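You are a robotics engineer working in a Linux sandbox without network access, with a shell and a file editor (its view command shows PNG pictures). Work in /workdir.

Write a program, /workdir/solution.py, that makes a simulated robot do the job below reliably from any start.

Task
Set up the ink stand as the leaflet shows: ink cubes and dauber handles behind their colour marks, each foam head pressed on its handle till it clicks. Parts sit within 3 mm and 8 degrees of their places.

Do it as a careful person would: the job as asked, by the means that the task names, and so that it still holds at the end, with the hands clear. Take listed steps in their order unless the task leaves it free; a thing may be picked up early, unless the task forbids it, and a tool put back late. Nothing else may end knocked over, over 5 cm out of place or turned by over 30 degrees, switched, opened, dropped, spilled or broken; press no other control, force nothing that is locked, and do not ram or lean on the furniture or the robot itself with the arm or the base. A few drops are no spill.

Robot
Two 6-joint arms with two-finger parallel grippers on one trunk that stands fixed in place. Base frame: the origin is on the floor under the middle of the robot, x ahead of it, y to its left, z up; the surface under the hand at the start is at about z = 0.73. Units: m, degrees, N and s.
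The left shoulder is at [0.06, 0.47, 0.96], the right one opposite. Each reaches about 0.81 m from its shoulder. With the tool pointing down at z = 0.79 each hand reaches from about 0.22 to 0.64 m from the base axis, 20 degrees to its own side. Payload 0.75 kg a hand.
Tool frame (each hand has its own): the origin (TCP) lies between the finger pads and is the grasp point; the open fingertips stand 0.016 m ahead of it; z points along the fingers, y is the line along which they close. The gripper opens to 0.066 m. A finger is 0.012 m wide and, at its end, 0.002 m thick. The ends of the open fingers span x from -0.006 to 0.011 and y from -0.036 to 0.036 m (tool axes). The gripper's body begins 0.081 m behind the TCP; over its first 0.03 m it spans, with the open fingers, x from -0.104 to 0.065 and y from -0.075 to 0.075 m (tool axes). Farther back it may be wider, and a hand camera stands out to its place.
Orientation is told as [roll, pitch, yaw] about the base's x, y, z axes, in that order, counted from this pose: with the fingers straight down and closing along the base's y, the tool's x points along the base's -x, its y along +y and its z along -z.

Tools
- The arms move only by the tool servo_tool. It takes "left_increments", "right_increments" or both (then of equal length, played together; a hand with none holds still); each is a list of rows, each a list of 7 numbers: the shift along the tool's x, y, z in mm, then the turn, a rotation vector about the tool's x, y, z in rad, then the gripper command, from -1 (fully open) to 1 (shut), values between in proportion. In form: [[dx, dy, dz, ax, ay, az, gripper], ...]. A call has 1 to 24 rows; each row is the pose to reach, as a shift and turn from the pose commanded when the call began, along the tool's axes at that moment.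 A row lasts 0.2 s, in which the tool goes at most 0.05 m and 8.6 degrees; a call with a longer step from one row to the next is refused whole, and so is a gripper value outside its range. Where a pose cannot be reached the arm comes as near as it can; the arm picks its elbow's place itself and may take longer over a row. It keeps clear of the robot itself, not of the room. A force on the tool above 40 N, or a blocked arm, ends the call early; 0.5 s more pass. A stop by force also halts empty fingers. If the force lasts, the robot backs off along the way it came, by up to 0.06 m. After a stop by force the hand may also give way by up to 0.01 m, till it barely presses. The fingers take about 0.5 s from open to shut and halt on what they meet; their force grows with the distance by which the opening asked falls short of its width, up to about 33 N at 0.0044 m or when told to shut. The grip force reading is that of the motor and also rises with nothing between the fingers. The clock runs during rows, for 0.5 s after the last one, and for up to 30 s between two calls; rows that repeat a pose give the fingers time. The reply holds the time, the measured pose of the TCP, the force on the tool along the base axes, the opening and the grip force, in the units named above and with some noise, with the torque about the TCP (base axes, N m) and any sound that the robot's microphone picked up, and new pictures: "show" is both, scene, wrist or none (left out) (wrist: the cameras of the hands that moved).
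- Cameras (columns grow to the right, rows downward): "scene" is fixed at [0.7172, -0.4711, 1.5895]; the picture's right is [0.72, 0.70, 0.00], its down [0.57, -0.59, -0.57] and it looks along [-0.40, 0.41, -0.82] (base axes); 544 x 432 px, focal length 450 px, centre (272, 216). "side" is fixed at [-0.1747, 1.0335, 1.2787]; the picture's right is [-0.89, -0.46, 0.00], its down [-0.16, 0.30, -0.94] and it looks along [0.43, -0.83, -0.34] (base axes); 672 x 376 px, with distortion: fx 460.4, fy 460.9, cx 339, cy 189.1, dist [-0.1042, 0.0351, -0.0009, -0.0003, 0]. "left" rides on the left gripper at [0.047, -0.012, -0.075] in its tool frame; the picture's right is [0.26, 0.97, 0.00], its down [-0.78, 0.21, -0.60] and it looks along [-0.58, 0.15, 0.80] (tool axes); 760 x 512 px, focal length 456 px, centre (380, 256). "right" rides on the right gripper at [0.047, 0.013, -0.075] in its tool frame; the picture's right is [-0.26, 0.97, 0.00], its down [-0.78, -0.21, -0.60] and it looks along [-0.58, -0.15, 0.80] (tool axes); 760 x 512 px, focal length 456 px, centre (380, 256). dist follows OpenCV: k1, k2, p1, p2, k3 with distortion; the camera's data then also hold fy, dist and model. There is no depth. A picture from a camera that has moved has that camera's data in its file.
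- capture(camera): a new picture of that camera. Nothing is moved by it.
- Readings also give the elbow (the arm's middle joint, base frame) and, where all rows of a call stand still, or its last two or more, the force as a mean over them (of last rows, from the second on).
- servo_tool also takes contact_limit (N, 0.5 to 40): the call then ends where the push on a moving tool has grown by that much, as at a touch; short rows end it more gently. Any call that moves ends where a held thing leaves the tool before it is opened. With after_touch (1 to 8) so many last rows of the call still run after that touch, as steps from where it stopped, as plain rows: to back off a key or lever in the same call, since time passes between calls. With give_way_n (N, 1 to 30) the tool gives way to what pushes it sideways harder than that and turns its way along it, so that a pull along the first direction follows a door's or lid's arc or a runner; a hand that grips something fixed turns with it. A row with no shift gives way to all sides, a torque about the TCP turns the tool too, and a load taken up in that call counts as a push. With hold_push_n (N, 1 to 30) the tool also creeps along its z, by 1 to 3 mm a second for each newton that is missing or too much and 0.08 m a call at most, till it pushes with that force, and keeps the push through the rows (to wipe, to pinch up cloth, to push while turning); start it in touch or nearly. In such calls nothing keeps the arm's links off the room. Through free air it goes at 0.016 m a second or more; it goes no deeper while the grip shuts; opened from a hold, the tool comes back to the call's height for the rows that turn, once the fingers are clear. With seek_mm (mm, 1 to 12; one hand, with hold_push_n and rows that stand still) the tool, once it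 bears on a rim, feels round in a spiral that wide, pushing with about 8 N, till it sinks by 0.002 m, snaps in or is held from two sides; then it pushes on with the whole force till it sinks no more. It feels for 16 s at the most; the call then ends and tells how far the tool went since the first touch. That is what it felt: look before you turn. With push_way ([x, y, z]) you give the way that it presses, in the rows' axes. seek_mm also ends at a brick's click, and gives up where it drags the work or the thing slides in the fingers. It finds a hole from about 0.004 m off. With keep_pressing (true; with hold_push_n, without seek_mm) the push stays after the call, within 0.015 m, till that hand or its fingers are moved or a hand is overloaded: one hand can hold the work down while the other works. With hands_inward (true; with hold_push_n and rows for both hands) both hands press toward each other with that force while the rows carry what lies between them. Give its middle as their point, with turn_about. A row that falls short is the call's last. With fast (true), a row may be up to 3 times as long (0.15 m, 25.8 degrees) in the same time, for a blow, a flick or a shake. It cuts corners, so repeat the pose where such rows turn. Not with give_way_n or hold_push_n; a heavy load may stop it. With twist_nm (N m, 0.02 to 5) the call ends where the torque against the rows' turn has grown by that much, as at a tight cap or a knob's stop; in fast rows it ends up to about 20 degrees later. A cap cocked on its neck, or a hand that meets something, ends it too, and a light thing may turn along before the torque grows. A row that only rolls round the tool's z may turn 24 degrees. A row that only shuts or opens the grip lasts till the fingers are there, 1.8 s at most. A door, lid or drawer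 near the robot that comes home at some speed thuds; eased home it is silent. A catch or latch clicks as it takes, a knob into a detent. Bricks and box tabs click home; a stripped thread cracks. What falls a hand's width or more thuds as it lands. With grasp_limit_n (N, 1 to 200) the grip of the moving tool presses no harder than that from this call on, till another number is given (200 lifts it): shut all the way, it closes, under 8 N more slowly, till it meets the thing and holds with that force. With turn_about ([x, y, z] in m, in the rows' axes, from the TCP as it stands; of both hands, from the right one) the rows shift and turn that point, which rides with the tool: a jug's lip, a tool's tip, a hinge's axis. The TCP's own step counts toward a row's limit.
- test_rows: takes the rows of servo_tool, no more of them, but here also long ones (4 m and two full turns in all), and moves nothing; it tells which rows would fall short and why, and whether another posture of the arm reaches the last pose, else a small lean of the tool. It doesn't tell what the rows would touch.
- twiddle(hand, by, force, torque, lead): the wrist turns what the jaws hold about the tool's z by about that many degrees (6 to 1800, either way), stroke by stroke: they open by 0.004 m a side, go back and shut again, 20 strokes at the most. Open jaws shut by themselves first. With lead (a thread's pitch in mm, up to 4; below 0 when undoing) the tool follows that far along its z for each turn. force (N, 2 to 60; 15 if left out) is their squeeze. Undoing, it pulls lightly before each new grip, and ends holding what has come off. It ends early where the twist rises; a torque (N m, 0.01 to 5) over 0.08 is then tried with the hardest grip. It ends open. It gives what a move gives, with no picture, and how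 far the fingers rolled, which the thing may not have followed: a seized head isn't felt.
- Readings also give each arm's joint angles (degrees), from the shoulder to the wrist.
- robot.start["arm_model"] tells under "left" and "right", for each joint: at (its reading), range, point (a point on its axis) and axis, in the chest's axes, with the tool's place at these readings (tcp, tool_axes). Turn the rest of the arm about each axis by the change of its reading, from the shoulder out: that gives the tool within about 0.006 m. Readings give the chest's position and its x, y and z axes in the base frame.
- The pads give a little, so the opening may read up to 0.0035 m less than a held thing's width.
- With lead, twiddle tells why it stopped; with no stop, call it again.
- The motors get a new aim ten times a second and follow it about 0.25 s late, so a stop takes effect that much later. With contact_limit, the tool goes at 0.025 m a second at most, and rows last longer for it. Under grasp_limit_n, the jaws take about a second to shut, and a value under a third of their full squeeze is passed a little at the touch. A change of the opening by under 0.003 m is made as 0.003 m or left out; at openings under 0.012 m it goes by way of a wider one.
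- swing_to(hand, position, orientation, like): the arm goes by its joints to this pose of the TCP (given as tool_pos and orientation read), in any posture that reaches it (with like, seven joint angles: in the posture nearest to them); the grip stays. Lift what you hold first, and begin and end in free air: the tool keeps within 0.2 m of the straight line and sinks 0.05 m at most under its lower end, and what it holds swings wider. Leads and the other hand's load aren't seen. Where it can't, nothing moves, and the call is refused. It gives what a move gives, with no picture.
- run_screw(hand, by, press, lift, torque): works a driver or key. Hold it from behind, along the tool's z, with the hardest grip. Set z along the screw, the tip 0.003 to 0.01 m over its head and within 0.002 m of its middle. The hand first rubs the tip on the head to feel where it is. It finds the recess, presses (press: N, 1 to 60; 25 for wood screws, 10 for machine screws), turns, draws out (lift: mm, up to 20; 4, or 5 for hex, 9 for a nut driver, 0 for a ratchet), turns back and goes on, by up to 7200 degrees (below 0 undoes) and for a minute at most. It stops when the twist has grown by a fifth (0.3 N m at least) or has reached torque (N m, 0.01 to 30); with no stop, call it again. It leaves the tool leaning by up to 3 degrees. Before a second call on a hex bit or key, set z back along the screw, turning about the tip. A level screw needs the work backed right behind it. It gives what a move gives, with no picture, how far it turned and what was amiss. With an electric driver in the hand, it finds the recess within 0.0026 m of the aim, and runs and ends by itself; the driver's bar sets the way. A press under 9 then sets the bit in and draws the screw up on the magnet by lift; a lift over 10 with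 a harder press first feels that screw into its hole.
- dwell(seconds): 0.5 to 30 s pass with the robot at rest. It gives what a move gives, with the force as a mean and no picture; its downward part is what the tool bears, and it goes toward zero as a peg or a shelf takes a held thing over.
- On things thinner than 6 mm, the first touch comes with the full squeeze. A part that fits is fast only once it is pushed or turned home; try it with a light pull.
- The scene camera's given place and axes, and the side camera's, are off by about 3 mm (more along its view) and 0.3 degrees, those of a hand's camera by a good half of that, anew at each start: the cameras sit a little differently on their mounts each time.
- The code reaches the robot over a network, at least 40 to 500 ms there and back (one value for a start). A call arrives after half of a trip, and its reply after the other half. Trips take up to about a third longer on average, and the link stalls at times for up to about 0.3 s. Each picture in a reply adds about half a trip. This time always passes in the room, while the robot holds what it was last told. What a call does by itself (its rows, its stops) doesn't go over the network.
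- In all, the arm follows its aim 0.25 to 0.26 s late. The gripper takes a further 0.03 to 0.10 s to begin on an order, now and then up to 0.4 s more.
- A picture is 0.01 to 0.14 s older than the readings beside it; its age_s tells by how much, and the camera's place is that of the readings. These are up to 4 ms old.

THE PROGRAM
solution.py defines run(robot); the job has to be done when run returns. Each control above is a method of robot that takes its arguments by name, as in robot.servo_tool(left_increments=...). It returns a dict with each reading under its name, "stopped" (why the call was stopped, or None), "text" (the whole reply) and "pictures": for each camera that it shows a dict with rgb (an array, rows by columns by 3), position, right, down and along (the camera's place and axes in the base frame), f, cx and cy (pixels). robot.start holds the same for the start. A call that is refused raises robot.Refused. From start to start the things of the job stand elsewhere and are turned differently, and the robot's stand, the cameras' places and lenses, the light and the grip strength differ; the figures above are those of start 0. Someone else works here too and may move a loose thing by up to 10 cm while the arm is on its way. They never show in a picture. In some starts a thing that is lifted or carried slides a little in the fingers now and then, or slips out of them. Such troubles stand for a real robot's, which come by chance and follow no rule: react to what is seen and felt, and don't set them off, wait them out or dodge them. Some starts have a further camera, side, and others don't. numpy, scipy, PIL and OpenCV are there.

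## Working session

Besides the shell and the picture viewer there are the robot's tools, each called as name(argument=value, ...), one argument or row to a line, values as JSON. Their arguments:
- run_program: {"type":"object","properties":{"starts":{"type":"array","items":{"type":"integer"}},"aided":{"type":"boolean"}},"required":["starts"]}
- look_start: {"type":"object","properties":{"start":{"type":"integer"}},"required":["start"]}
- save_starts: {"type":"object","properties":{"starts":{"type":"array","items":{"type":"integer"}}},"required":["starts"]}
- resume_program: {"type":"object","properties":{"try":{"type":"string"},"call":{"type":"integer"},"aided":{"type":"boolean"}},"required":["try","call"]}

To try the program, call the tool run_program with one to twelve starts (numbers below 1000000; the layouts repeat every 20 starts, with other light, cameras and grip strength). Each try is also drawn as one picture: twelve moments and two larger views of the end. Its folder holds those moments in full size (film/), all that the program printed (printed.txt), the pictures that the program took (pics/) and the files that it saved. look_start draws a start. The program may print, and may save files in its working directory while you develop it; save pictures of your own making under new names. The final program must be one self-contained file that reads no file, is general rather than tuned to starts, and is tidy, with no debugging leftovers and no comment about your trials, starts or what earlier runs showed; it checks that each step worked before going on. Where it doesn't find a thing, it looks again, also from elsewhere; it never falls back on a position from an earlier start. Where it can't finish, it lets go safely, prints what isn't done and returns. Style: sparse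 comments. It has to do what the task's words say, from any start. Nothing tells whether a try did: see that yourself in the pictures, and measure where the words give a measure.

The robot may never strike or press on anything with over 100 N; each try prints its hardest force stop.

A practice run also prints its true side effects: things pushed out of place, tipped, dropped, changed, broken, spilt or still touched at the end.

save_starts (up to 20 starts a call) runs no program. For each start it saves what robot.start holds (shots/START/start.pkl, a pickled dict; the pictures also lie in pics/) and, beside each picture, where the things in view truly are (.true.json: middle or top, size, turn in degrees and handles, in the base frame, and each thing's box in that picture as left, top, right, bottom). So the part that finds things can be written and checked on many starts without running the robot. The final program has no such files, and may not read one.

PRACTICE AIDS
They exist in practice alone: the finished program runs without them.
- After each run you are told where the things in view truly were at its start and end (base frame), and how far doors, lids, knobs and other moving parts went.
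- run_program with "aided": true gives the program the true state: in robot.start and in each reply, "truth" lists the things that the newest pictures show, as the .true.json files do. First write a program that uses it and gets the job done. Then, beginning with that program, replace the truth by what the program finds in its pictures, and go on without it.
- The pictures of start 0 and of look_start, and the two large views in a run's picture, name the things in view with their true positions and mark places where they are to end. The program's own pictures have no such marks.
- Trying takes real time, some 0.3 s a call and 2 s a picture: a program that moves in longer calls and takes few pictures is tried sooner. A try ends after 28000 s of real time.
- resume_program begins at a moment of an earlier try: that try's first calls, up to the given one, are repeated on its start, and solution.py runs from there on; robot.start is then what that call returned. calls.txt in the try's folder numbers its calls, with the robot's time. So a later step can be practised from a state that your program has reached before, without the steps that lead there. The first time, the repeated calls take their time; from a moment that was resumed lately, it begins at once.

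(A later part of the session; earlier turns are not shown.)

```bash
cd /workdir && cat src/b_things.py src/c_find.py
```

```text
# ---------------------------------------------------------------- shapes (in mm)

def box(x, y, z0, z1, length, width):
    return x, y, (z0 + z1) / 2, length / 2, width / 2, (z1 - z0) / 2, 0


def rod(x, y, z0, z1, radius):
    return x, y, (z0 + z1) / 2, radius, radius, (z1 - z0) / 2, 1


def line(a, b, step=3.0, inset=1.5):
    """Edge samples as rows of point and tangent."""
    a, d = np.array(a, float), np.subtract(b, a, dtype=float)
    t = np.linspace(inset, norm(d) - inset, max(2, int(norm(d) / step + 0.01)))
    return np.c_[a + t[:, None] * unit(d), np.tile(unit(d), (len(t), 1))]


def frame(x, y, z, length, width, step=3.0, inset=1.5):
    corners = [(x + i * length / 2, y + j * width / 2, z) for i, j in ((1, 1), (-1, 1), (-1, -1), (1, -1))]
    return np.vstack([line(corners[k - 1], corners[k], step, inset) for k in range(4)])


def ring(x, y, z, radius, step=2.0):
    a = np.linspace(0, 2 * np.pi, int(2 * np.pi * radius / step), endpoint=False)
    return np.c_[x + radius * np.cos(a), y + radius * np.sin(a), z + 0 * a, -np.sin(a), np.cos(a), 0 * a]


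def flanks(eye, x, y, z0, z1, radius):
    d = eye[:2] - (x, y)
    if norm(d) < 1.2 * radius:
        return np.zeros((0, 6))
    sides = np.arctan2(d[1], d[0]) + np.array([-1, 1]) * np.arccos(radius / norm(d))
    feet = np.c_[x + radius * np.cos(sides), y + radius * np.sin(sides)]
    return np.vstack([line((*p, z0), (*p, z1), 2.0, 1.0) for p in feet])


def dome(eye, z, radius, height):
    scale = np.array([radius, radius, height])
    d = (eye - EZ * z) / scale
    edge = ring(0, 0, 1 / norm(d), np.sqrt(1 - 1 / (d @ d)), 0.12).reshape(-1, 3) @ turn_onto(EZ, d).T
    edge = (edge * scale).reshape(-1, 6) + (0, 0, z, 0, 0, 0)
    return edge[edge[:, 2] > z]


class Shape:
    def __init__(self, name, solids, edges, period=0.0, rods=(), domes=(), paint=()):
        self.name, self.period, self.rods, self.domes = name, period, rods, domes
        self.edges, self.paint = np.vstack(edges), np.array(paint) * MM
        solids = np.array(solids, float)
        self.centres, self.halves, self.round = solids[:, :3] * MM, solids[:, 3:6] * MM, solids[:, 6] > 0
        self.low, self.high = (self.centres - self.halves).min(0), (self.centres + self.halves).max(0)
        self.corners = np.array(list(itertools.product(*zip(self.low, self.high))))

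    def outline(self, eye):
        rows = np.vstack([self.edges] + [flanks(eye / MM, *r) for r in self.rods]
                         + [dome(eye / MM, *d) for d in self.domes])
        return rows[:, :3] * MM, rows[:, 3:]

    def distance(self, P):
        d = np.abs(P[..., None, :] - self.centres)
        d[..., self.round, :2] = norm(d[..., self.round, :2], axis=-1, keepdims=True) * (1, 0)
        d -= self.halves
        return (norm(np.maximum(d, 0), axis=-1) + np.minimum(d.max(-1), 0)).min(-1)


COLOURS = ('red', 'orange', 'yellow', 'green', 'blue', 'purple')
SLOTS = 46.0 * (np.arange(6) - 2.5)
PINS = (-148.0, 148.0)
RAIL_Y, POCKET_Y, MARK_Y = 36.0, -24.0, -50.8
FLOOR, DECK, POST, PIN_TOP = 18.0, 24.8, 36.0, 53.0
RAIL_HEIGHT, COLLAR, PEG_TOP = 12.0, 66.0, 71.5

BASE = Shape(
    'base',
    [box(0, 0, 0, FLOOR, 320, 120), box(0, -30.5, FLOOR, DECK, 320, 59)]
    + [rod(x, RAIL_Y, FLOOR, POST, 8) for x in PINS] + [rod(x, RAIL_Y, POST, PIN_TOP, 4) for x in PINS],
    [frame(0, 0, 0, 319.7, 119.7, 6), frame(0, -30.4, DECK, 319.7, 59, 6)]
    + [line((-160, 59.9, 17.8), (160, 59.9, 17.8), 6)] + [line((x, 0, 17.8), (x, 60, 17.8)) for x in (-159.9, 159.9)]
    + [frame(x, POCKET_Y, DECK, 33.6, 33.6) for x in SLOTS] + [frame(x, MARK_Y, DECK, 32.3, 10.6, 3, 4) for x in SLOTS]
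    + [ring(x, RAIL_Y, z, r) for x in PINS for z, r in ((FLOOR, 7.9), (POST, 7.9), (PIN_TOP, 2.6))],
    2 * np.pi, rods=[(x, RAIL_Y, *r) for x in PINS for r in ((FLOOR, POST, 7.9), (POST, PIN_TOP - 2, 3.9))])
RAIL = Shape(
    'rail', [box(0, 0, 0, RAIL_HEIGHT, 320, 32)],
    [frame(0, 0, z, 319.8, 31.8, 4) for z in (0, 11.8)]
    + [ring(x, 0, 11.8, 9.3) for x in SLOTS] + [ring(x, 0, 11.8, 4.6) for x in PINS], np.pi)
HANDLE = Shape(
    'handle', [rod(0, 0, 0, 58, 8.5), rod(0, 0, 58, 62, 10), rod(0, 0, 62, COLLAR, 12), rod(0, 0, COLLAR, PEG_TOP, 4)],
    [ring(0, 0, z, r, 1.7) for z, r in ((1.6, 8.5), (36.2, 8.5), (62, 12), (COLLAR, 12), (COLLAR, 3.95), (PEG_TOP, 2.8))],
    rods=[(0, 0, 2, 57, 8.5), (0, 0, COLLAR, PEG_TOP - 1, 3.95)],
    paint=np.vstack([ring(0, 0, z, 8.5)[:, :3] for z in (40, 44, 48, 52)]))
HEAD = Shape(
    'head', [rod(0, 0, 0, 8.7, 13.3), rod(0, 0, 8.7, 17, 12.9), rod(0, 0, 17, 21, 9.8), rod(0, 0, 21, 23.5, 5)],
    [ring(0, 0, 0, 13.65), ring(0, 0, 9, 13.1, 1.5)], rods=[(0, 0, 0, 9, 13.65)], domes=[(15, 13.2, 9.25)],
    paint=np.vstack([ring(0, 0, z, r)[:, :3] for z, r in ((15, 13.2), (19, 11.9), (22, 8.6))]))
CUBE = Shape(
    'cube', [box(0, 0, 0, 23, 31.6, 31.6)],
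    [frame(0, 0, z, s, s, 2.5, 3) for z, s in ((1.5, 32.1), (12, 31.5), (22.4, 32), (23.2, 27.5), (23.2, 23.45))]
    + [line((x, y, 2), (x, y, 21)) for x in (-15.6, 15.6) for y in (-15.6, 15.6)], np.pi / 2,
    paint=np.vstack([frame(0, 0, z, s, s, 3, 3)[:, :3] for z, s in ((17, 32), (23.2, 19))]))


class Thing:
    def __init__(self, shape, T, colour=None):
        self.shape, self.T, self.colour = shape, T, colour
        self.seated, self.paint, self.score, self.proud = False, None, 0.0, 0.0

    def __str__(self):
        return self.shape.name if self.colour is None else f'{COLOURS[self.colour]} {self.shape.name}'

    @property
    def middle(self):
        return apply(self.T, (self.shape.low + self.shape.high) / 2)

    @property
    def corners(self):
        return apply(self.T, self.shape.corners)

    def distance(self, P, within=0.0):
        """Signed distance of points; those farther off than `within` only get that much."""
        L = apply(inv(self.T), P)
        near = ((L > self.shape.low - within) & (L < self.shape.high + within)).all(-1)
        d = np.full(L.shape[:-1], within)
        d[near] = np.minimum(self.shape.distance(L[near]), within)
        return d


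# Convex pieces of a finger in the tool frame, as (x, inner y, outer y, z), y counted from the opening.
FINGER = MM * np.array([
    [(-2, 0, 1.5, 16), (8, 0, 2, 16.5), (21, 4, 26, -43), (-30, 9.5, 24, -50), (-24.5, 6, 24, -61.5)],
    [(15, 4, 20, -35), (26, 4.5, 25, -44), (29, 4.5, 25, -52.5), (23, 4.5, 24, -62.5), (-24, 6, 24, -62)],
    [(20.5, 4.5, 25, -61.5), (19.5, 4.5, 26, -72), (0, 4.5, 24, -75), (-20, 6, 24, -75), (-20, 6, 24, -61)]])


def silhouette(view, bodies, margin):
    """Mask of these convex bodies, each given by points."""
    mask = np.zeros(view.hidden.shape, 'u1')
    for P in bodies:
        cv2.fillConvexPoly(mask, cv2.convexHull(np.clip(view.project(P), -9000, 9000).astype('i4')), 1)
    return cv2.dilate(mask, cv2.getStructuringElement(cv2.MORPH_ELLIPSE, (2 * margin + 1,) * 2)) > 0


def fingers(width):
    return [np.vstack([np.c_[piece[:, 0], side * (width / 2 + piece[:, k]), piece[:, 3]] for k in (1, 2)])
            for piece in FINGER for side in (-1, 1)]


# ---------------------------------------------------------------- fitting shapes to pictures

STEPS = MM * np.r_[1.5, 3, np.arange(5, 30, 3), np.arange(32, 170, 5)]


def unhidden(view, W, things):
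    along = W[:, None] + STEPS[:, None] * unit(view.eye - W)[:, None]
    free = np.ones(len(W), bool)
    if len(W):
        low, high = along.min((0, 1)), along.max((0, 1))
        for thing in things:
            if (thing.corners.max(0) > low).all() and (thing.corners.min(0) < high).all():
                free &= thing.distance(along).min(-1) > -0.3 * MM
    return free


def in_sight(view, W, things):
    ok = view.sees(view.project(W))
    ok[ok] = unhidden(view, W[ok], things)
    return ok


def visible_edges(thing, view, things, test=in_sight):
    P, D = thing.shape.outline(apply(inv(thing.T), view.eye))
    ok = test(view, apply(thing.T, P), {thing, *things})
    return P[ok], D[ok]


def edge_geometry(view, T, P, D):
    """World points, their pixels, the edges' normals in the picture and pixels per metre across them."""
    W = apply(T, P)
    N = np.cross(W - view.eye, D @ T[:3, :3].T)
    n = N @ view.T[:3, :2]
    gain = N / (norm(n, axis=1) * ((W - view.eye) @ view.T[:3, 2]) / view.f + 1e-15)[:, None]
    return W, view.project(W), unit(n), gain


def contrast(a, b):
    s = norm(a - b, axis=-1)
    return s * s / (s * s + 14 ** 2)


def square(span, step):
    k = np.arange(-span, span + step / 2, step)
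    return np.array([(x, y, 0) for x in k for y in k])


def search(thing, views, things, shifts, turns=(0.0,), width=1.2, axis=EZ):
    """Of these shifts and turns, take the one with which the thing's edges meet the most contrast."""
    edges = [(view, *visible_edges(thing, view, things, unhidden)) for view in views]
    best = -np.inf, thing.T
    for turn in turns:
        T, score = nudged(thing.T, np.r_[0, 0, 0, turn * axis]), np.zeros(len(shifts))
        for view, P, D in edges:
            if len(P):
                every = slice(None, None, len(P) // 200 + 1)
                W, _, n, _ = edge_geometry(view, T, P[every], D[every])
                uv = view.project(W + shifts[:, None])
                found = contrast(view.sample(uv + width * n), view.sample(uv - width * n))
                score += every.step * (view.sees(uv) * (found - 0.3)).sum(1)
        best = max(best, (score.max(), shifted(T, shifts[score.argmax()])), key=lambda b: b[0])
    thing.T = best[1]


def edge_offsets(view, uv, n, reach):
    """Offset of the likeliest edge along each normal, and its contrast."""
    s = np.arange(-reach - 1.5, reach + 1.6, 0.5)
    profile = view.sample(uv[:, None] + s[:, None] * n[:, None])
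    slope, s = norm(profile[:, 4:] - profile[:, :-4], axis=-1), s[2:-2]
    peak = (slope[:, 1:-1] >= slope[:, :-2]) & (slope[:, 1:-1] > slope[:, 2:])
    strength = peak * contrast(slope[:, 1:-1, None], 0)
    k = (strength * np.sqrt(slope[:, 1:-1]) * np.exp(-2 * (s[1:-1] / reach) ** 2)).argmax(1)
    a, b, c = (slope[np.arange(len(k)), k + i] for i in range(3))
    return s[k + 1] + 0.25 * np.clip((a - c) / np.minimum(a - 2 * b + c, -1e-6), -1, 1), strength[np.arange(len(k)), k]


def stiffness(shift, turn, R=np.eye(3), arm=np.zeros(3)):
    """Information matrix of a pose known within these spreads (mm, degrees), along the axes R, at the end of an arm."""
    A = np.kron(np.eye(2), R.T) @ np.block([[np.eye(3), np.cross(arm, np.eye(3))], [np.zeros((3, 3)), np.eye(3)]])
    spread = np.maximum(np.r_[np.broadcast_to(shift, 3) * MM, np.broadcast_to(turn, 3) * DEG], 1e-6)
    return A.T @ np.diag(spread ** -2) @ A


LEVEL = stiffness((20, 20, 0), (0, 0, 17))


def fit(thing, views, things, info=LEVEL, reach=0.0025):
    """Refine the thing's pose on the edges in the views; gives the share of edges found, and their number."""
    prior = thing.T
    for k, share in enumerate((1, 0.7, 0.45, 0.25, 0.1, 0)):
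        if k % 3 == 0:
            edges = [(view, *visible_edges(thing, view, things)) for view in views]
        rows = [np.zeros((0, 9))]
        for view, P, D in edges:
            if len(P):
                W, uv, n, gain = edge_geometry(view, thing.T, P, D)
                pixels = np.clip(np.round(share * reach * view.f / np.median(norm(W - view.eye, axis=1))), 2, 14)
                rows.append(np.c_[gain, np.cross(W - thing.T[:3, 3], gain),
                                  np.transpose(edge_offsets(view, uv, n, pixels)), np.full(len(W), pixels)])
        rows = np.vstack(rows)
        J, (e, strength, pixels), x = rows[:, :6], rows[:, 6:].T, np.zeros(6)
        for _ in range(3):
            Jw = J * (strength * robust(e - J @ x, 0.7 * pixels))[:, None]
            x = np.linalg.solve(Jw.T @ J + info, Jw.T @ e + info @ diff(prior, thing.T))
        thing.T = nudged(thing.T, x)
    return np.sum(strength * robust(e - J @ x, 2.0)) / max(len(e), 1), len(e)


# ---------------------------------------------------------------- finding things

HUES = np.array([26, 52, 78, 147, 247, 318]) * DEG
HUE_SPREADS = np.array([11, 10, 11, 22, 22, 20]) * DEG
VIVID = np.array([0.35, 0.72, 0.6, 0.2, 0.25, 0.25])
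TABLE = -0.009


def chroma(view):
    """Hue and saturation of each pixel as a complex number, with the mat as grey."""
    if view.chroma is None:
        r, g, b = cv2.split(np.log(cv2.GaussianBlur(view.rgb.astype('f4'), (0, 0), 1.0) + 8))
        c = (r - g) + 1j * ((r + g) / 2 - b)
        grey = c[(np.abs(c) < 0.22) & (g > 4.3) & (g < 5.3) & ~view.hidden]
        view.chroma = c - (np.median(grey.real) + 1j * np.median(grey.imag) if len(grey) > 3000 else 0)
    return view.chroma


def nearest_colour(c):
    return np.abs(wrap(np.angle(c)[..., None] - HUES.astype('f4'))).argmin(-1)


def hue_misfit(c, colour):
    return (wrap(np.angle(c) - HUES[colour]) / HUE_SPREADS[colour]) ** 2


def patches(view, mask, least):
    mask = cv2.morphologyEx((mask & ~view.hidden).astype('u1'), cv2.MORPH_OPEN, np.ones((3, 3), 'u1'))
    count, labels, stats, middles = cv2.connectedComponentsWithStats(mask)
    return [(stats[k, 4], middles[k], labels, k) for k in range(1, count) if stats[k, 4] >= least]


def colour_spots(view):
    """(area, colour, pixel) of each vivid patch."""
    c = chroma(view)
    colour = nearest_colour(c)
    vivid = np.abs(c) > VIVID[colour]
    return [(area, k, uv) for k in range(6) for area, uv, *_ in patches(view, vivid & (colour == k), 40)]


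def paint(thing, views, things):
    """Median chroma of the thing's painted faces, if they are in plain sight."""
    W, seen, sound = apply(thing.T, thing.shape.paint), [np.zeros(0)], [np.zeros(0, bool)]
    steps = STEPS[:10, None]
    for view in views:
        plain = (thing.distance(W + steps[..., None] * unit(view.eye - W), 0.01) > 0.27 * steps - MM).all(0)
        u, v = np.round(view.project(W[plain & in_sight(view, W, things)])).astype(int).T
        seen.append(chroma(view)[v, u])
        sound.append(view.rgb[v, u].max(-1) < 250)
    seen, sound = np.concatenate(seen), np.concatenate(sound)
    seen = seen[sound] if sound.sum() >= 8 else seen
    return np.median(seen.real) + 1j * np.median(seen.imag) if len(seen) >= 6 else None


def facing(views, point, margin=-20):
    return [view for view in views if view.sees(view.project(point), margin)]


def find_base(views, riders=()):
    """Two colour marks at the right distance give a guess, which the edges must bear out."""
    guesses = []
    for view in views:
        marks = [(k, view.on_plane(uv, DECK * MM)[0]) for _, k, uv in colour_spots(view)]
        for (i, a), (j, b) in itertools.permutations(marks, 2):
            if i < j and abs(norm(b - a) - (SLOTS[j] - SLOTS[i]) * MM) < 0.003:
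                T = flat_pose(*a[:2], 0, np.arctan2(*(b - a)[1::-1])) @ pose((-SLOTS[i] * MM, -MARK_Y * MM, 0))
                guesses.append(T)
    votes = [sum(norm(diff(T, other) * (1, 1, 1, 0, 0, 0.1)) < 0.008 for other in guesses) for T in guesses]
    for k in np.argsort(votes)[::-1][:12]:
        base, others = Thing(BASE, guesses[k]), [Thing(t.shape, guesses[k] @ t.T) for t in riders]
        search(base, views, others, square(0.005, 0.00125), np.arange(-3, 3.1, 0.75) * DEG, 1.5)
        quality, count = fit(base, views, others)
        if quality > 0.58 and count > 250:
            return base
    return None


def find_rail(views, things):
    best = 0.62, None
    strips = []
    for view in views:
        c = chroma(view)
        brown = (np.abs(np.angle(c) - 50 * DEG) < 9 * DEG) & (np.abs(np.abs(c) - 0.55) < 0.3)
        strips += [(area, view, labels, k) for area, _, labels, k in patches(view, brown, 1500)]
    for _, view, labels, k in sorted(strips, key=lambda s: -s[0])[:10]:
        P = view.on_plane(np.argwhere(labels == k)[::7, ::-1], RAIL_HEIGHT * MM)
        (x, y), (a, b), turn = cv2.minAreaRect(P[:, :2].astype('f4'))
        if not (0.02 < min(a, b) < 0.05 and 0.06 < max(a, b) < 0.36):
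            continue
        rail = Thing(RAIL, flat_pose(x, y, 0, (turn + 90 * (b > a)) * DEG))
        search(rail, [view], things, square(0.008, 0.002)[:, :2] @ [rail.T[:3, 1], 3 * rail.T[:3, 0]],
               np.arange(-3, 3.1, 1) * DEG, 2.5)
        search(rail, views, things, np.arange(-0.15, 0.15, 0.001)[:, None] * rail.T[:3, 0], width=2)
        search(rail, views, things, square(0.004, 0.001), np.arange(-2, 2.1, 0.5) * DEG)
        quality, count = fit(rail, views, things)
        if count > 200 and quality > best[0]:
            best = quality, rail
    return best[1]


# Ways to lie on a flat top: shape, pose, symmetry about the vertical, height of the telling edges.
UPRIGHT = [(HANDLE, np.eye(4), 0, COLLAR * MM), (HEAD, np.eye(4), 0, 0.011), (CUBE, np.eye(4), np.pi / 2, 0.023)]


def edge_map(views, cells):
    """The views' edges, cast on a level grid, as complex numbers with twice the angle of their normal."""
    total, weight = np.zeros(cells.shape[:2], 'c8'), np.full(cells.shape[:2], 0.3, 'f4')
    for view in views:
        coarse = np.argwhere(view.sees(view.project(cells[::8, ::8]))) * 8
        if len(coarse):
            part = tuple(slice(max(a - 8, 0), b + 8) for a, b in zip(coarse.min(0), coarse.max(0)))
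            uv = view.project(cells[part])
            seen, image = view.sees(uv), view.sample(uv)
            s = ((cv2.Sobel(image, cv2.CV_32F, 0, 1) + 1j * cv2.Sobel(image, cv2.CV_32F, 1, 0)) ** 2).sum(-1)
            total[part] += seen * s / (np.abs(s) + 70 ** 2)
            weight[part] += seen
    return total / weight


def likely_poses(rest, level, views, area, things, count):
    shape, T, period, height = rest
    cells = np.stack(np.meshgrid(*(np.arange(a, b, MM) for a, b in area), [level + height], indexing='ij'), -1)[:, :, 0]
    edges, yaws, maps = edge_map(views, cells), np.arange(0, max(period, 1e-6), 6 * DEG), []
    P, D = shape.outline(apply(inv(T), EZ))
    top = np.abs(apply(T, P)[:, 2] - height) < (0.006 if period else 0.0025)
    for yaw in yaws:
        turned, kernel = flat_pose(0, 0, 0, yaw) @ T, np.zeros((91, 91), 'c8')
        along = D[top] @ turned[:2, :3].T @ (1, 1j)
        np.add.at(kernel, tuple(np.round(apply(turned, P[top])[:, :2] / MM + 45).astype(int).T), -along ** 2 / top.sum())
        maps.append(cv2.filter2D(edges.real, -1, kernel.real) + cv2.filter2D(edges.imag, -1, kernel.imag))
    score = np.max(maps, 0)
    peaks = np.argwhere((score == ndimage.maximum_filter(score, 13)) & (score > 0.08))
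    for thing in things:
        peaks = peaks[thing.distance(cells[tuple(peaks.T)] * (1, 1, 0) + EZ * (level + 0.008), 0.007) > 0.006]
    return [flat_pose(*cells[i, j, :2], level, yaws[np.argmax([m[i, j] for m in maps])]) @ T
            for i, j in sorted(peaks, key=lambda p: -score[tuple(p)])[:count]]


def rate(part, views, things):
    views = facing(views, part.middle)
    quality, count = fit(part, views, things)
    part.paint = paint(part, views, [t for t in things if t is not part])
    vivid = 0.8 if part.paint is None else min(1, 0.4 + abs(part.paint) / 0.4)
    part.score = quality * vivid * min(1, 0.5 + count / 120)
    return part.score


def overlap(a, b):
    return min(a.distance(apply(b.T, b.shape.centres), 0.02).min(), b.distance(apply(a.T, a.shape.centres), 0.02).min()) < 0.008


def find_parts(views, things, rests, area, count, level=0.0):
    """Loose parts in the area besides the known things, the surest first."""
    tries = [Thing(rest[0], T) for rest in rests for T in likely_poses(rest, level, views, area, things, count)]
    found = []
    for part in sorted(tries, key=lambda part: -rate(part, views, things)):
        if part.score > 0.4 and not any(overlap(part, other) for other in things + found):
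            if rate(part, views, things + found) > 0.5:
                found.append(part)
    return found
```

```bash
cd /workdir && cat src/d_hand.py src/e_plan.py
```

```text
# ---------------------------------------------------------------- one arm

OPEN, REACH, SHAKE = 0.066, 0.603, 1.5 * DEG


class Trouble(Exception):
    """A step did not work out."""


class Stopped(Trouble):
    """The robot ended a move early."""


def tool_axes(heading, tilt):
    """Fingers down, leant by tilt toward the heading; the camera is on the other side."""
    return rot(EZ * heading) @ rot(-EY * tilt) @ DOWN


class Hand:
    """Moves the true tool pose in the mat's frame, making up for the joints' sag and friction."""
    SAG = np.array([0, 2.45, 2.0, 8, 3, 0]) * DEG  # per metre of lever
    FRICTION = np.array([[0.11, 0.03, 0.05, 0.04, 0.03, 0], [0, 1.3, 0.4, 0, 0, 0]]) * DEG
    STIFFNESS = np.array([230, 230, 230, 100, 230, 230])

    def __init__(self, robot, side):
        self.robot, self.side, self.sign = robot, side, 1 if side == 'left' else -1
        self.chain, self.clicked = Chain(robot.start, side), False
        self.read(robot.start)
        self.aim, self.grip, self.slack = self.q, -1.0, np.eye(4)
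        self.bias, self.lag, self.drive, self.wanted = np.zeros(6), np.zeros(6), np.zeros(6), self.q
        self.cal = Calibration(self.chain, inv(self.chain.fk(self.q)) @ camera_pose(robot.start['pictures'][side]))
        self.view = self.develop(robot.start)
        # Rows count from the commanded pose, so command one that is known.
        here = {key: list(robot.start[f'{side}_{name}']) for key, name in
                (('position', 'tool_pos'), ('orientation', 'orientation'), ('like', 'joint angles'))}
        with contextlib.suppress(robot.Refused):
            self.read(robot.swing_to(hand=side, **here))

    def __str__(self):
        return f'{self.side} hand'

    def read(self, reply):
        R = Rotation.from_euler('xyz', reply[self.side + '_orientation'], degrees=True).as_matrix() @ DOWN
        q = np.radians(reply[self.side + '_joint angles'])[JOINTS]
        exact = self.chain.ik(pose(reply[self.side + '_tool_pos'], R), q)
        self.q, self.width, self.reply = q if exact is None else exact, reply[self.side + '_width'], reply
        self.clicked |= bool(re.search(r'heard:.*(snap|click)', reply.get('text', '')))

    @property
    def tool(self):
        return self.slack @ self.cal.tool(self.q)

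    @property
    def shoulder(self):
        return apply(self.cal.foot(), self.chain.shoulder)

    def stretch(self, T):
        return norm(T[:3, 3] - self.chain.hand_length * T[:3, 2] - self.shoulder)

    def joints(self, T, near=None):
        """Joint readings at which the tool is at T, or None if that is out of easy reach."""
        if not 0.17 < self.stretch(T) < REACH:
            return None
        if near is None:
            wrist = T[:3, 3] - self.chain.hand_length * T[:3, 2] - self.shoulder
            swing, heading = np.arctan2(wrist[1], wrist[0]), np.arctan2(-T[0, 1], T[1, 1])
            near = np.array([-self.sign * swing, 30 * DEG, 80 * DEG, 0, 60 * DEG, self.sign * wrap(heading - swing)])
        q = self.cal.joints(inv(self.slack) @ T, near)
        if q is None or ((q[:, None] - self.chain.limits) * (1, -1)).min() < 1.5 * DEG:
            return None
        return q if q[4] > 14 * DEG and abs(q[3]) < 80 * DEG else None

    def aim_for(self, q, drive):
        """What to command so that the joints, coming from the side that drive tells, stop at q."""
        T, axes, points = self.chain.frames(q)
        lever = np.cross(axes, apply(T, -0.1 * EZ) - points)[:, 2]
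        return q + self.SAG * lever - self.bias + drive * (self.FRICTION[0] + self.FRICTION[1] * abs(lever) + self.lag)

    def play(self, aims, **options):
        """Command these joint angles, one row each."""
        for k in range(0, len(aims), 24):
            back = inv(self.chain.fk(self.aim))
            steps = [back @ self.chain.fk(q) for q in aims[k:k + 24]]
            rows = [[*map(float, np.r_[T[:3, 3] / MM, log(T[:3, :3])]), float(self.grip)] for T in steps]
            try:
                self.read(self.robot.servo_tool(**{self.side + '_increments': rows}, **options))
            except self.robot.Refused as refusal:
                raise Trouble(f'a move of the {self} was refused: {refusal}') from None
            self.aim = self.q if self.reply['stopped'] else aims[k:k + 24][-1]
            if self.reply['stopped']:
                raise Stopped(f'the {self} was stopped: {self.reply["stopped"]}')

    def follow(self, corners, pace=0.035, shake=0.0):
        """Go through these joint readings in rows of at most the pace (m); a last shake eases the friction."""
        corners = np.array([self.q, *corners])
        poses = [self.chain.fk(q) for q in corners]
        gaps = [diff(b, a) for a, b in zip(poses, poses[1:])]
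        gaps = [max(norm(d[:3]), 0.33 * norm(d[3:]), 0.2 * np.abs(b - a).max(), 1e-6)
                for d, a, b in zip(gaps, corners, corners[1:])]
        way = np.r_[0, np.cumsum(gaps)]
        count = int(np.ceil(way[-1] / pace)) + (way[-1] > 0.012) + (way[-1] > 0.06)
        strides = np.minimum(np.minimum(np.arange(1, count + 1), np.arange(count, 0, -1)), 2)
        marks = way[-1] * np.cumsum(strides) / strides.sum()
        path = np.array([np.interp(marks, way, c) for c in corners.T]).T
        aims, stuck, drive = [], self.q, np.zeros(6)
        for q in path:
            moving = np.abs(q - stuck) > 0.04 * DEG
            drive, stuck = np.where(moving, np.sign(q - stuck), drive), np.where(moving, q, stuck)
            aims.append(self.aim_for(q, drive))
        self.drive, self.wanted = drive, path[-1]
        self.play(self.spaced(aims) + [aims[-1] + np.eye(6)[5] * shake * k for k in ((1, -1, 0, 0) if shake else [0])])

    def spaced(self, aims):
        out = [self.aim]
        for q in aims:
            d = diff(self.chain.fk(q), self.chain.fk(out[-1]))
            count = int(max(norm(d[:3]) / 0.044, norm(d[3:]) / (7.6 * DEG))) + 1
            out += list(np.linspace(out[-1], q, count + 1)[1:])
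        return out[1:]

    def within_reach(self, T):
        while self.stretch(T) > REACH - MM:
            T = shifted(T, MM * unit((self.shoulder - T[:3, 3]) * (1, 1, 0)))
        return T

    def rise(self, T, q, height):
        """Joint readings from T up to the height, drawing in toward the shoulder at the end of the reach."""
        path = [q]
        for z in np.linspace(T[2, 3], height, max(int(np.ceil((height - T[2, 3]) / 0.015)), 0) + 1)[1:]:
            T = self.within_reach(shifted(T, EZ * (z - T[2, 3])))
            q = self.joints(T, q)
            if q is None:
                break
            path.append(q)
        return path

    def lift(self, by):
        self.follow(self.rise(self.tool, self.q, self.tool[2, 3] + by), 0.02)

    def move(self, T, pace=0.02, shake=SHAKE):
        """Go to T in a straight line."""
        start, path = self.tool, [self.q]
        d = diff(T, start)
        for t in np.linspace(0, 1, int(norm(d[:3]) / 0.02) + 2)[1:]:
            path.append(self.joints(self.within_reach(nudged(start, t * d)), path[-1]))
            if path[-1] is None or self.stretch(T) > REACH + 0.003:
                raise Trouble(f'the {self} cannot reach')
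        self.follow(path[1:], pace, shake)

    def settle(self, T, tolerance, points=np.zeros((1, 3)), tries=4):
        """Go to T till the points (tool frame) are within the tolerance sideways, and thrice that in height."""
        for _ in range(tries):
            self.move(T)
            miss = np.clip(self.q - self.wanted, -0.6 * DEG, 0.6 * DEG)
            self.bias += 0.2 * abs(self.drive) * miss
            self.lag = np.clip(self.lag - 0.12 * self.drive * miss, -0.3 * DEG, 0.5 * DEG)
            trace('  settle', mm((apply(self.tool, points) - apply(T, points)).mean(0)), deg(diff(self.tool, T)[3:]))  #D
            if norm((apply(T, points) - apply(self.tool, points)) * (1, 1, 0.33), axis=1).max() < tolerance:
                return

    def press(self, T, force):
        """Aim beyond T by as much as the soft joints need to push down there with this force."""
        q = self.joints(self.within_reach(T), self.q)
        if q is None:
            raise Trouble(f'the {self} cannot reach')
        aim = self.aim_for(q, 0) - force * self.chain.jacobian(q)[1][2] / self.STIFFNESS
        self.play(self.spaced([(aim + self.aim) / 2, aim]) + [aim])

    def set_width(self, width):
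        self.grip = 1 - 2 * np.clip(width, 0, OPEN) / OPEN
        self.play([self.aim] * 3)

    def develop(self, reply):
        view = View(reply['pictures'][self.side], None)
        view.q = self.q
        view.side = self.side  #D
        view.hidden = silhouette(view.at(self.cal.mount()), fingers(self.width), 14 if self.cal.count < 8 else 11)
        self.cal.locate(view, self.q)
        return view

    def look(self):
        self.play([self.aim], show='wrist')
        self.view = self.develop(self.reply)
        self.trust(self.view)
        return self.view

    def trust(self, view):
        self.slack = view.T @ inv(self.cal.tool(self.q) @ self.cal.mount())


# ---------------------------------------------------------------- planning grasps and ways

def lattice(*spans, step):
    return np.array(list(itertools.product(*(np.linspace(a, b, int((b - a) / step + 1.99)) for a, b in spans))))


# The gripper's body is a cross: the finger rail, a block ahead of it and the camera's stalk behind.
BODY = MM * np.vstack([lattice((-32, 32), (-75, 75), (-79, -79), step=10),
                       lattice((-112, 60), (-26, 26), (-86, -86), step=10),
                       lattice((-120, 45), (-45, 45), (-115, -115), step=22)])
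CAMERA = MM * lattice((-12, 12), (-12, 12), (-20, 0), step=11)


@functools.lru_cache
def hand_points(hand, width):
    """Points on the hand in its tool frame, with the room that each should have."""
    d = np.arange(0, 97, 4.0)
    x0, x1, y = np.maximum(-6 - 0.36 * d, -30), np.minimum(11 + 0.27 * d, 30), np.minimum(2 + 0.36 * d, 26)
    jaws = MM * np.vstack([np.c_[x0 + s * (x1 - x0), side * (width / MM / 2 + t * y), 16 - d] for side in (-1, 1)
                           for s, t in ((0, 0), (1, 0), (0, 1), (0.33, 1), (0.67, 1), (1, 1))])
    P = np.vstack([jaws, BODY, apply(hand.cal.nominal_mount, CAMERA)])
    return P, np.clip(-0.06 * P[:, 2], 0, 0.005)


@functools.cache
def load_points(shape):
    P = np.vstack([c + lattice(*zip(-h, h), step=0.011) for c, h in zip(shape.centres, shape.halves)])
    return P[shape.distance(P) < 0.002]


def clearance(P, things, most=0.025):
    d, low, high = np.full(P.shape[:-1], most), P.reshape(-1, 3).min(0) - most, P.reshape(-1, 3).max(0) + most
    for thing in things:
        corners = thing.corners
        if (corners.max(0) > low).all() and (corners.min(0) < high).all():
            d = np.minimum(d, thing.distance(P, most))
    return d


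def twins(shape, T):
    """Poses of the shape that look like T."""
    return [T @ flat_pose(0, 0, 0, a) for a in np.arange(0, 2 * np.pi - 1e-6, shape.period or 20 * DEG)]


def nearest_twin(shape, T, to):
    turn = yaw_of(inv(T) @ to)
    return T @ flat_pose(0, 0, 0, turn - (wrap(turn, shape.period) if shape.period else 0))


@dataclass
class Hold:
    """How a shape is taken and put in (mm)."""
    point: tuple  # where the pads go
    depth: float  # how far the fingertips reach past that point
    width: float
    gaps: tuple  # opening beyond the width, when taking and when letting go
    entry: float  # how deep it goes into its place
    shifts: tuple = (0,)
    headings: tuple = (0,)


HOLDS = {
    BASE: Hold((0, POCKET_Y, 22.5), 3, 12.4, (16, 14), 0, shifts=(0, -46, 46), headings=(90, 270)),
    RAIL: Hold((0, 0, 7), 4.5, 32, (24, 16), PIN_TOP - POST, shifts=(0, -25, 25, -50, 50, -75, 75, -100, 100)),
    HANDLE: Hold((0, 0, 64), 9, 24, (24, 12), POST + RAIL_HEIGHT - FLOOR),
    HEAD: Hold((0, 0, 7), 4.5, 26.8, (24, 10), PEG_TOP - COLLAR),
    CUBE: Hold((0, 0, 17), 6, 32, (22, 8), DECK - FLOOR)}
TILTS = (0, 8, -8, 15, -15, 21, -22, 26, -30, 30, 34, 38)
APPROACH = 0.04


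@dataclass
class Plan:
    hand: Hand
    grasp: np.ndarray  # the tool in the thing's frame
    width: float
    start: np.ndarray  # the thing where it is taken
    end: np.ndarray  # and where it is put
    cost: float


@functools.cache
def grasps(shape):
    """Tool poses in the shape's frame, each with its cost."""
    hold, found = HOLDS[shape], []
    for tilt, shift, heading in itertools.product(TILTS, hold.shifts, hold.headings):
        grasp = pose(MM * np.add(hold.point, (shift, 0, 0)), tool_axes(heading * DEG, tilt * DEG))
        grasp = grasp @ pose(MM * np.array([-2.5, 0, hold.depth - 16]))
        if hold.depth < 7:
            grasp = shifted(grasp, EZ * MM * (8.5 * abs(np.sin(tilt * DEG)) - hold.depth * (1 - np.cos(tilt * DEG))))
        found.append(((tilt / 20) ** 2 + (shift / 65) ** 2, grasp))
    return sorted(found, key=lambda g: g[0])


def pose_cost(hand, scene, thing, poses, width):
    """Cost of passing these tool poses around the thing; infinite if out of reach or too tight."""
    stretch = max(hand.stretch(T) for T in poses)
    q = hand.joints(poses[0]) if stretch < REACH - 0.005 else None
    if q is None or abs(q[5]) > 160 * DEG or any(hand.joints(T, q) is None for T in poses[1:]):
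        return np.inf
    P, margin = hand_points(hand, width)
    W, body = np.array([apply(T, P) for T in poses]), P[:, 2] < -0.045
    room = min((scene.clearance(W, [thing]) - margin).min(), (clearance(W[0, body], [thing]) - margin[body]).min(),
               W[0, body, 2].min() - 0.005)
    if room < 0.001:
        return np.inf
    return (max(0.012 - room, 0) / 0.007) ** 2 + (max(stretch - REACH + 0.025, 0) / 0.025) ** 2 + (q[5] / 3) ** 2


def take_cost(hand, scene, thing, grasp, T):
    """The cost of taking the thing at T, and the opening to do it with."""
    hold, tool, best = HOLDS[thing.shape], T @ grasp, (np.inf, 0)
    poses = [tool, tool @ pose(-EZ * APPROACH), shifted(tool, EZ * 0.04)]
    for share, extra in ((1, 0), (0.6, 1.5), (0.35, 4)):
        if extra < best[0]:
            width = (hold.width + share * hold.gaps[0]) * MM
            best = min(best, (extra + pose_cost(hand, scene.without(thing), Thing(thing.shape, T), poses, width), width))
    return best


def put_cost(hand, scene, thing, grasp, T):
    hold, tool = HOLDS[thing.shape], T @ grasp
    poses = [tool, shifted(tool, EZ * (hold.entry * MM + 0.015))]
    return pose_cost(hand, scene.without(thing), Thing(thing.shape, T), poses, (hold.width + hold.gaps[1]) * MM)


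def plan_move(hands, scene, thing, start, goal, limit=np.inf):
    """The cheapest way for one hand to take the thing at the start and put it at the goal."""
    best = None
    for (cost, grasp), hand in itertools.product(grasps(thing.shape), hands):
        if cost >= limit:
            break
        puts = [(put_cost(hand, scene, thing, grasp, T), T) for T in twins(thing.shape, goal)]
        puts = [put for put in puts if cost + put[0] < limit]
        for T in twins(thing.shape, start) if puts else []:
            take, width = take_cost(hand, scene, thing, grasp, T)
            for put, end in puts:
                total = cost + take + put + (yaw_of(end @ inv(T)) / (1.0 if thing.shape.period else 2.5)) ** 2
                if total < limit:
                    limit, best = total, Plan(hand, grasp, width, T, end, total)
    return best


def free_spots(scene, thing, step=0.03):
    """Upright poses on the mat with room all round."""
    (low, high), yaw = scene.bounds, yaw_of(scene.base.T)
    spots = [flat_pose(x, y, 0, yaw + turn) for x, y in lattice(*zip(low + 0.018, high - 0.018), step=step)
             for turn in ((0, 45 * DEG) if thing.shape is CUBE else (0,))]
    W = np.array([apply(T, load_points(thing.shape)) for T in spots])
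    inside = ((W[..., :2] > low - 0.003) & (W[..., :2] < high + 0.003)).all((1, 2))
    return list(itertools.compress(spots, inside & (scene.clearance(W, [thing]).min(1) > 0.02)))


def plan_relay(hands, scene, thing, goal, limit):
    """The first of two moves by way of a free spot on the mat."""
    def strain(hand, T):
        return max(hand.stretch(pose(T[:3, 3], DOWN)) - 0.54, 0)

    best, spots = None, free_spots(scene, thing)
    for first, second in itertools.product(hands, repeat=2):
        ranked = sorted(spots, key=lambda T: strain(first, T) ** 2 + strain(second, T) ** 2
                        + 0.01 * (norm((T - thing.T)[:2, 3]) ** 2 + norm((T - goal)[:2, 3]) ** 2))
        for spot in ranked[:6]:
            plan = plan_move([first], scene, thing, thing.T, spot, limit)
            rest = plan and plan_move([second], scene, thing, spot, goal, limit - plan.cost)
            if rest:
                best, limit = plan, plan.cost + rest.cost
    return best


def plan_put(hand, scene, thing, grasp, goals):
    """Of these goals and their twins, the one that suits this hold best."""
    here = hand.tool @ inv(grasp)
    ends = [T for goal in goals for T in twins(thing.shape, goal)]
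    costs = [put_cost(hand, scene, thing, grasp, T) + norm(diff(T, here) * (5, 5, 5, 0.7, 0.7, 0.7)) ** 2 for T in ends]
    return ends[np.argmin(costs)] if ends and min(costs) < np.inf else None


def plan_drag(hands, scene):
    """A short shift of the base, if that makes its places much easier to reach."""
    def effort(T):
        other = copy.copy(scene)
        other.things = [Thing(BASE, T)]
        parts = [Thing(shape, None, colour) for shape in (HEAD, CUBE) for colour in range(6)]
        other.things += [Thing(HEAD, other.place_of(part)) for part in parts[:6]]
        total = 0
        for part in parts:
            goal, best = other.place_of(part), 20
            clear = other.without(other.things[1 + part.colour]) if part.shape is HEAD else other
            for (cost, grasp), hand in itertools.product(grasps(part.shape), hands):
                if cost < best:
                    best = min(best, cost + min(put_cost(hand, clear, part, grasp, T) for T in twins(part.shape, goal)))
            total += max(best - 2, 0)
        return total

    base, best = scene.base, None
    rails = [t for t in scene.things if t.shape is RAIL and not t.seated]
    limit = effort(base.T) - 4
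    trace('effort', round(limit + 4, 1))  #D
    for length, way in itertools.product((0.025, 0.042), np.arange(90, 271, 45) * DEG) if limit > 0 else []:
        goal = pose(scene.home + rot(EZ * way) @ EX * length, base.T[:3, :3])
        W = apply(goal, load_points(BASE))
        if scene.clearance(W, scene.stand).min() > 0.01 and clearance(W, rails, 0.04).min() > 0.028:
            total = effort(goal)
            plan = total < limit and plan_move(hands, scene, base, base.T, goal)
            trace('  drag', mm(length), deg(way), round(total, 1), plan and round(plan.cost, 1))  #D
            if plan:
                best, limit = plan, total
    return best


def plan_way(hand, scene, goal, load=None):
    """Joint readings that lead up, across and down to the goal, as low as is safe."""
    P, margin = hand_points(hand, hand.width)
    if load is not None:
        L = apply(inv(hand.tool) @ load.T, load_points(load.shape))
        P, margin = np.vstack([P, L]), np.r_[margin, np.zeros(len(L))]
    here, last, best = hand.tool, hand.joints(goal), (0.003, None)
    if last is None:
        raise Trouble(f'the {hand} cannot reach')
    lowest = min(here[2, 3], goal[2, 3])
    if norm((here - goal)[:2, 3]) > 0.05:  # keep above the loose parts, wherever they may have got to
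        tallest = max([t.shape.high[2] for t in scene.things if not t.seated and t is not load] + [0])
        lowest = max(lowest, tallest + 0.012 + here[2, 3] - apply(here, P[P[:, 2] > -0.02])[:, 2].min())
    for height in lowest + np.arange(0, 0.2, 0.01):
        up, down = hand.rise(here, hand.q, height), hand.rise(goal, last, height)
        count = int(np.abs(up[-1] - down[-1]).max() / (2 * DEG)) + 2
        across = np.linspace(up[-1], down[-1], count)
        poses = [hand.slack @ hand.cal.tool(q) for q in across]
        W = np.array([apply(T, P) for T in poses])
        way = np.r_[0, np.cumsum(norm(np.diff(W, axis=0), axis=-1).max(1))]
        wanted = np.clip(0.004 + 0.2 * np.minimum(way, way[-1] - way + 0.02), 0, 0.012)
        room = np.minimum(scene.clearance(W, [load]), W[..., 2]) - margin
        room = (room.min(1) - wanted).min() + 0.012
        if room > best[0]:
            best = room, [*up[1:], *across[1:-1], *down[::-1]]
        if room >= 0.012:
            break
    if best[1] is None:
        raise Trouble(f'the {hand} finds no free way')
    trace('  way', hand, 'height', mm(height), 'room', mm(best[0]))  #D
    return best[1]
```

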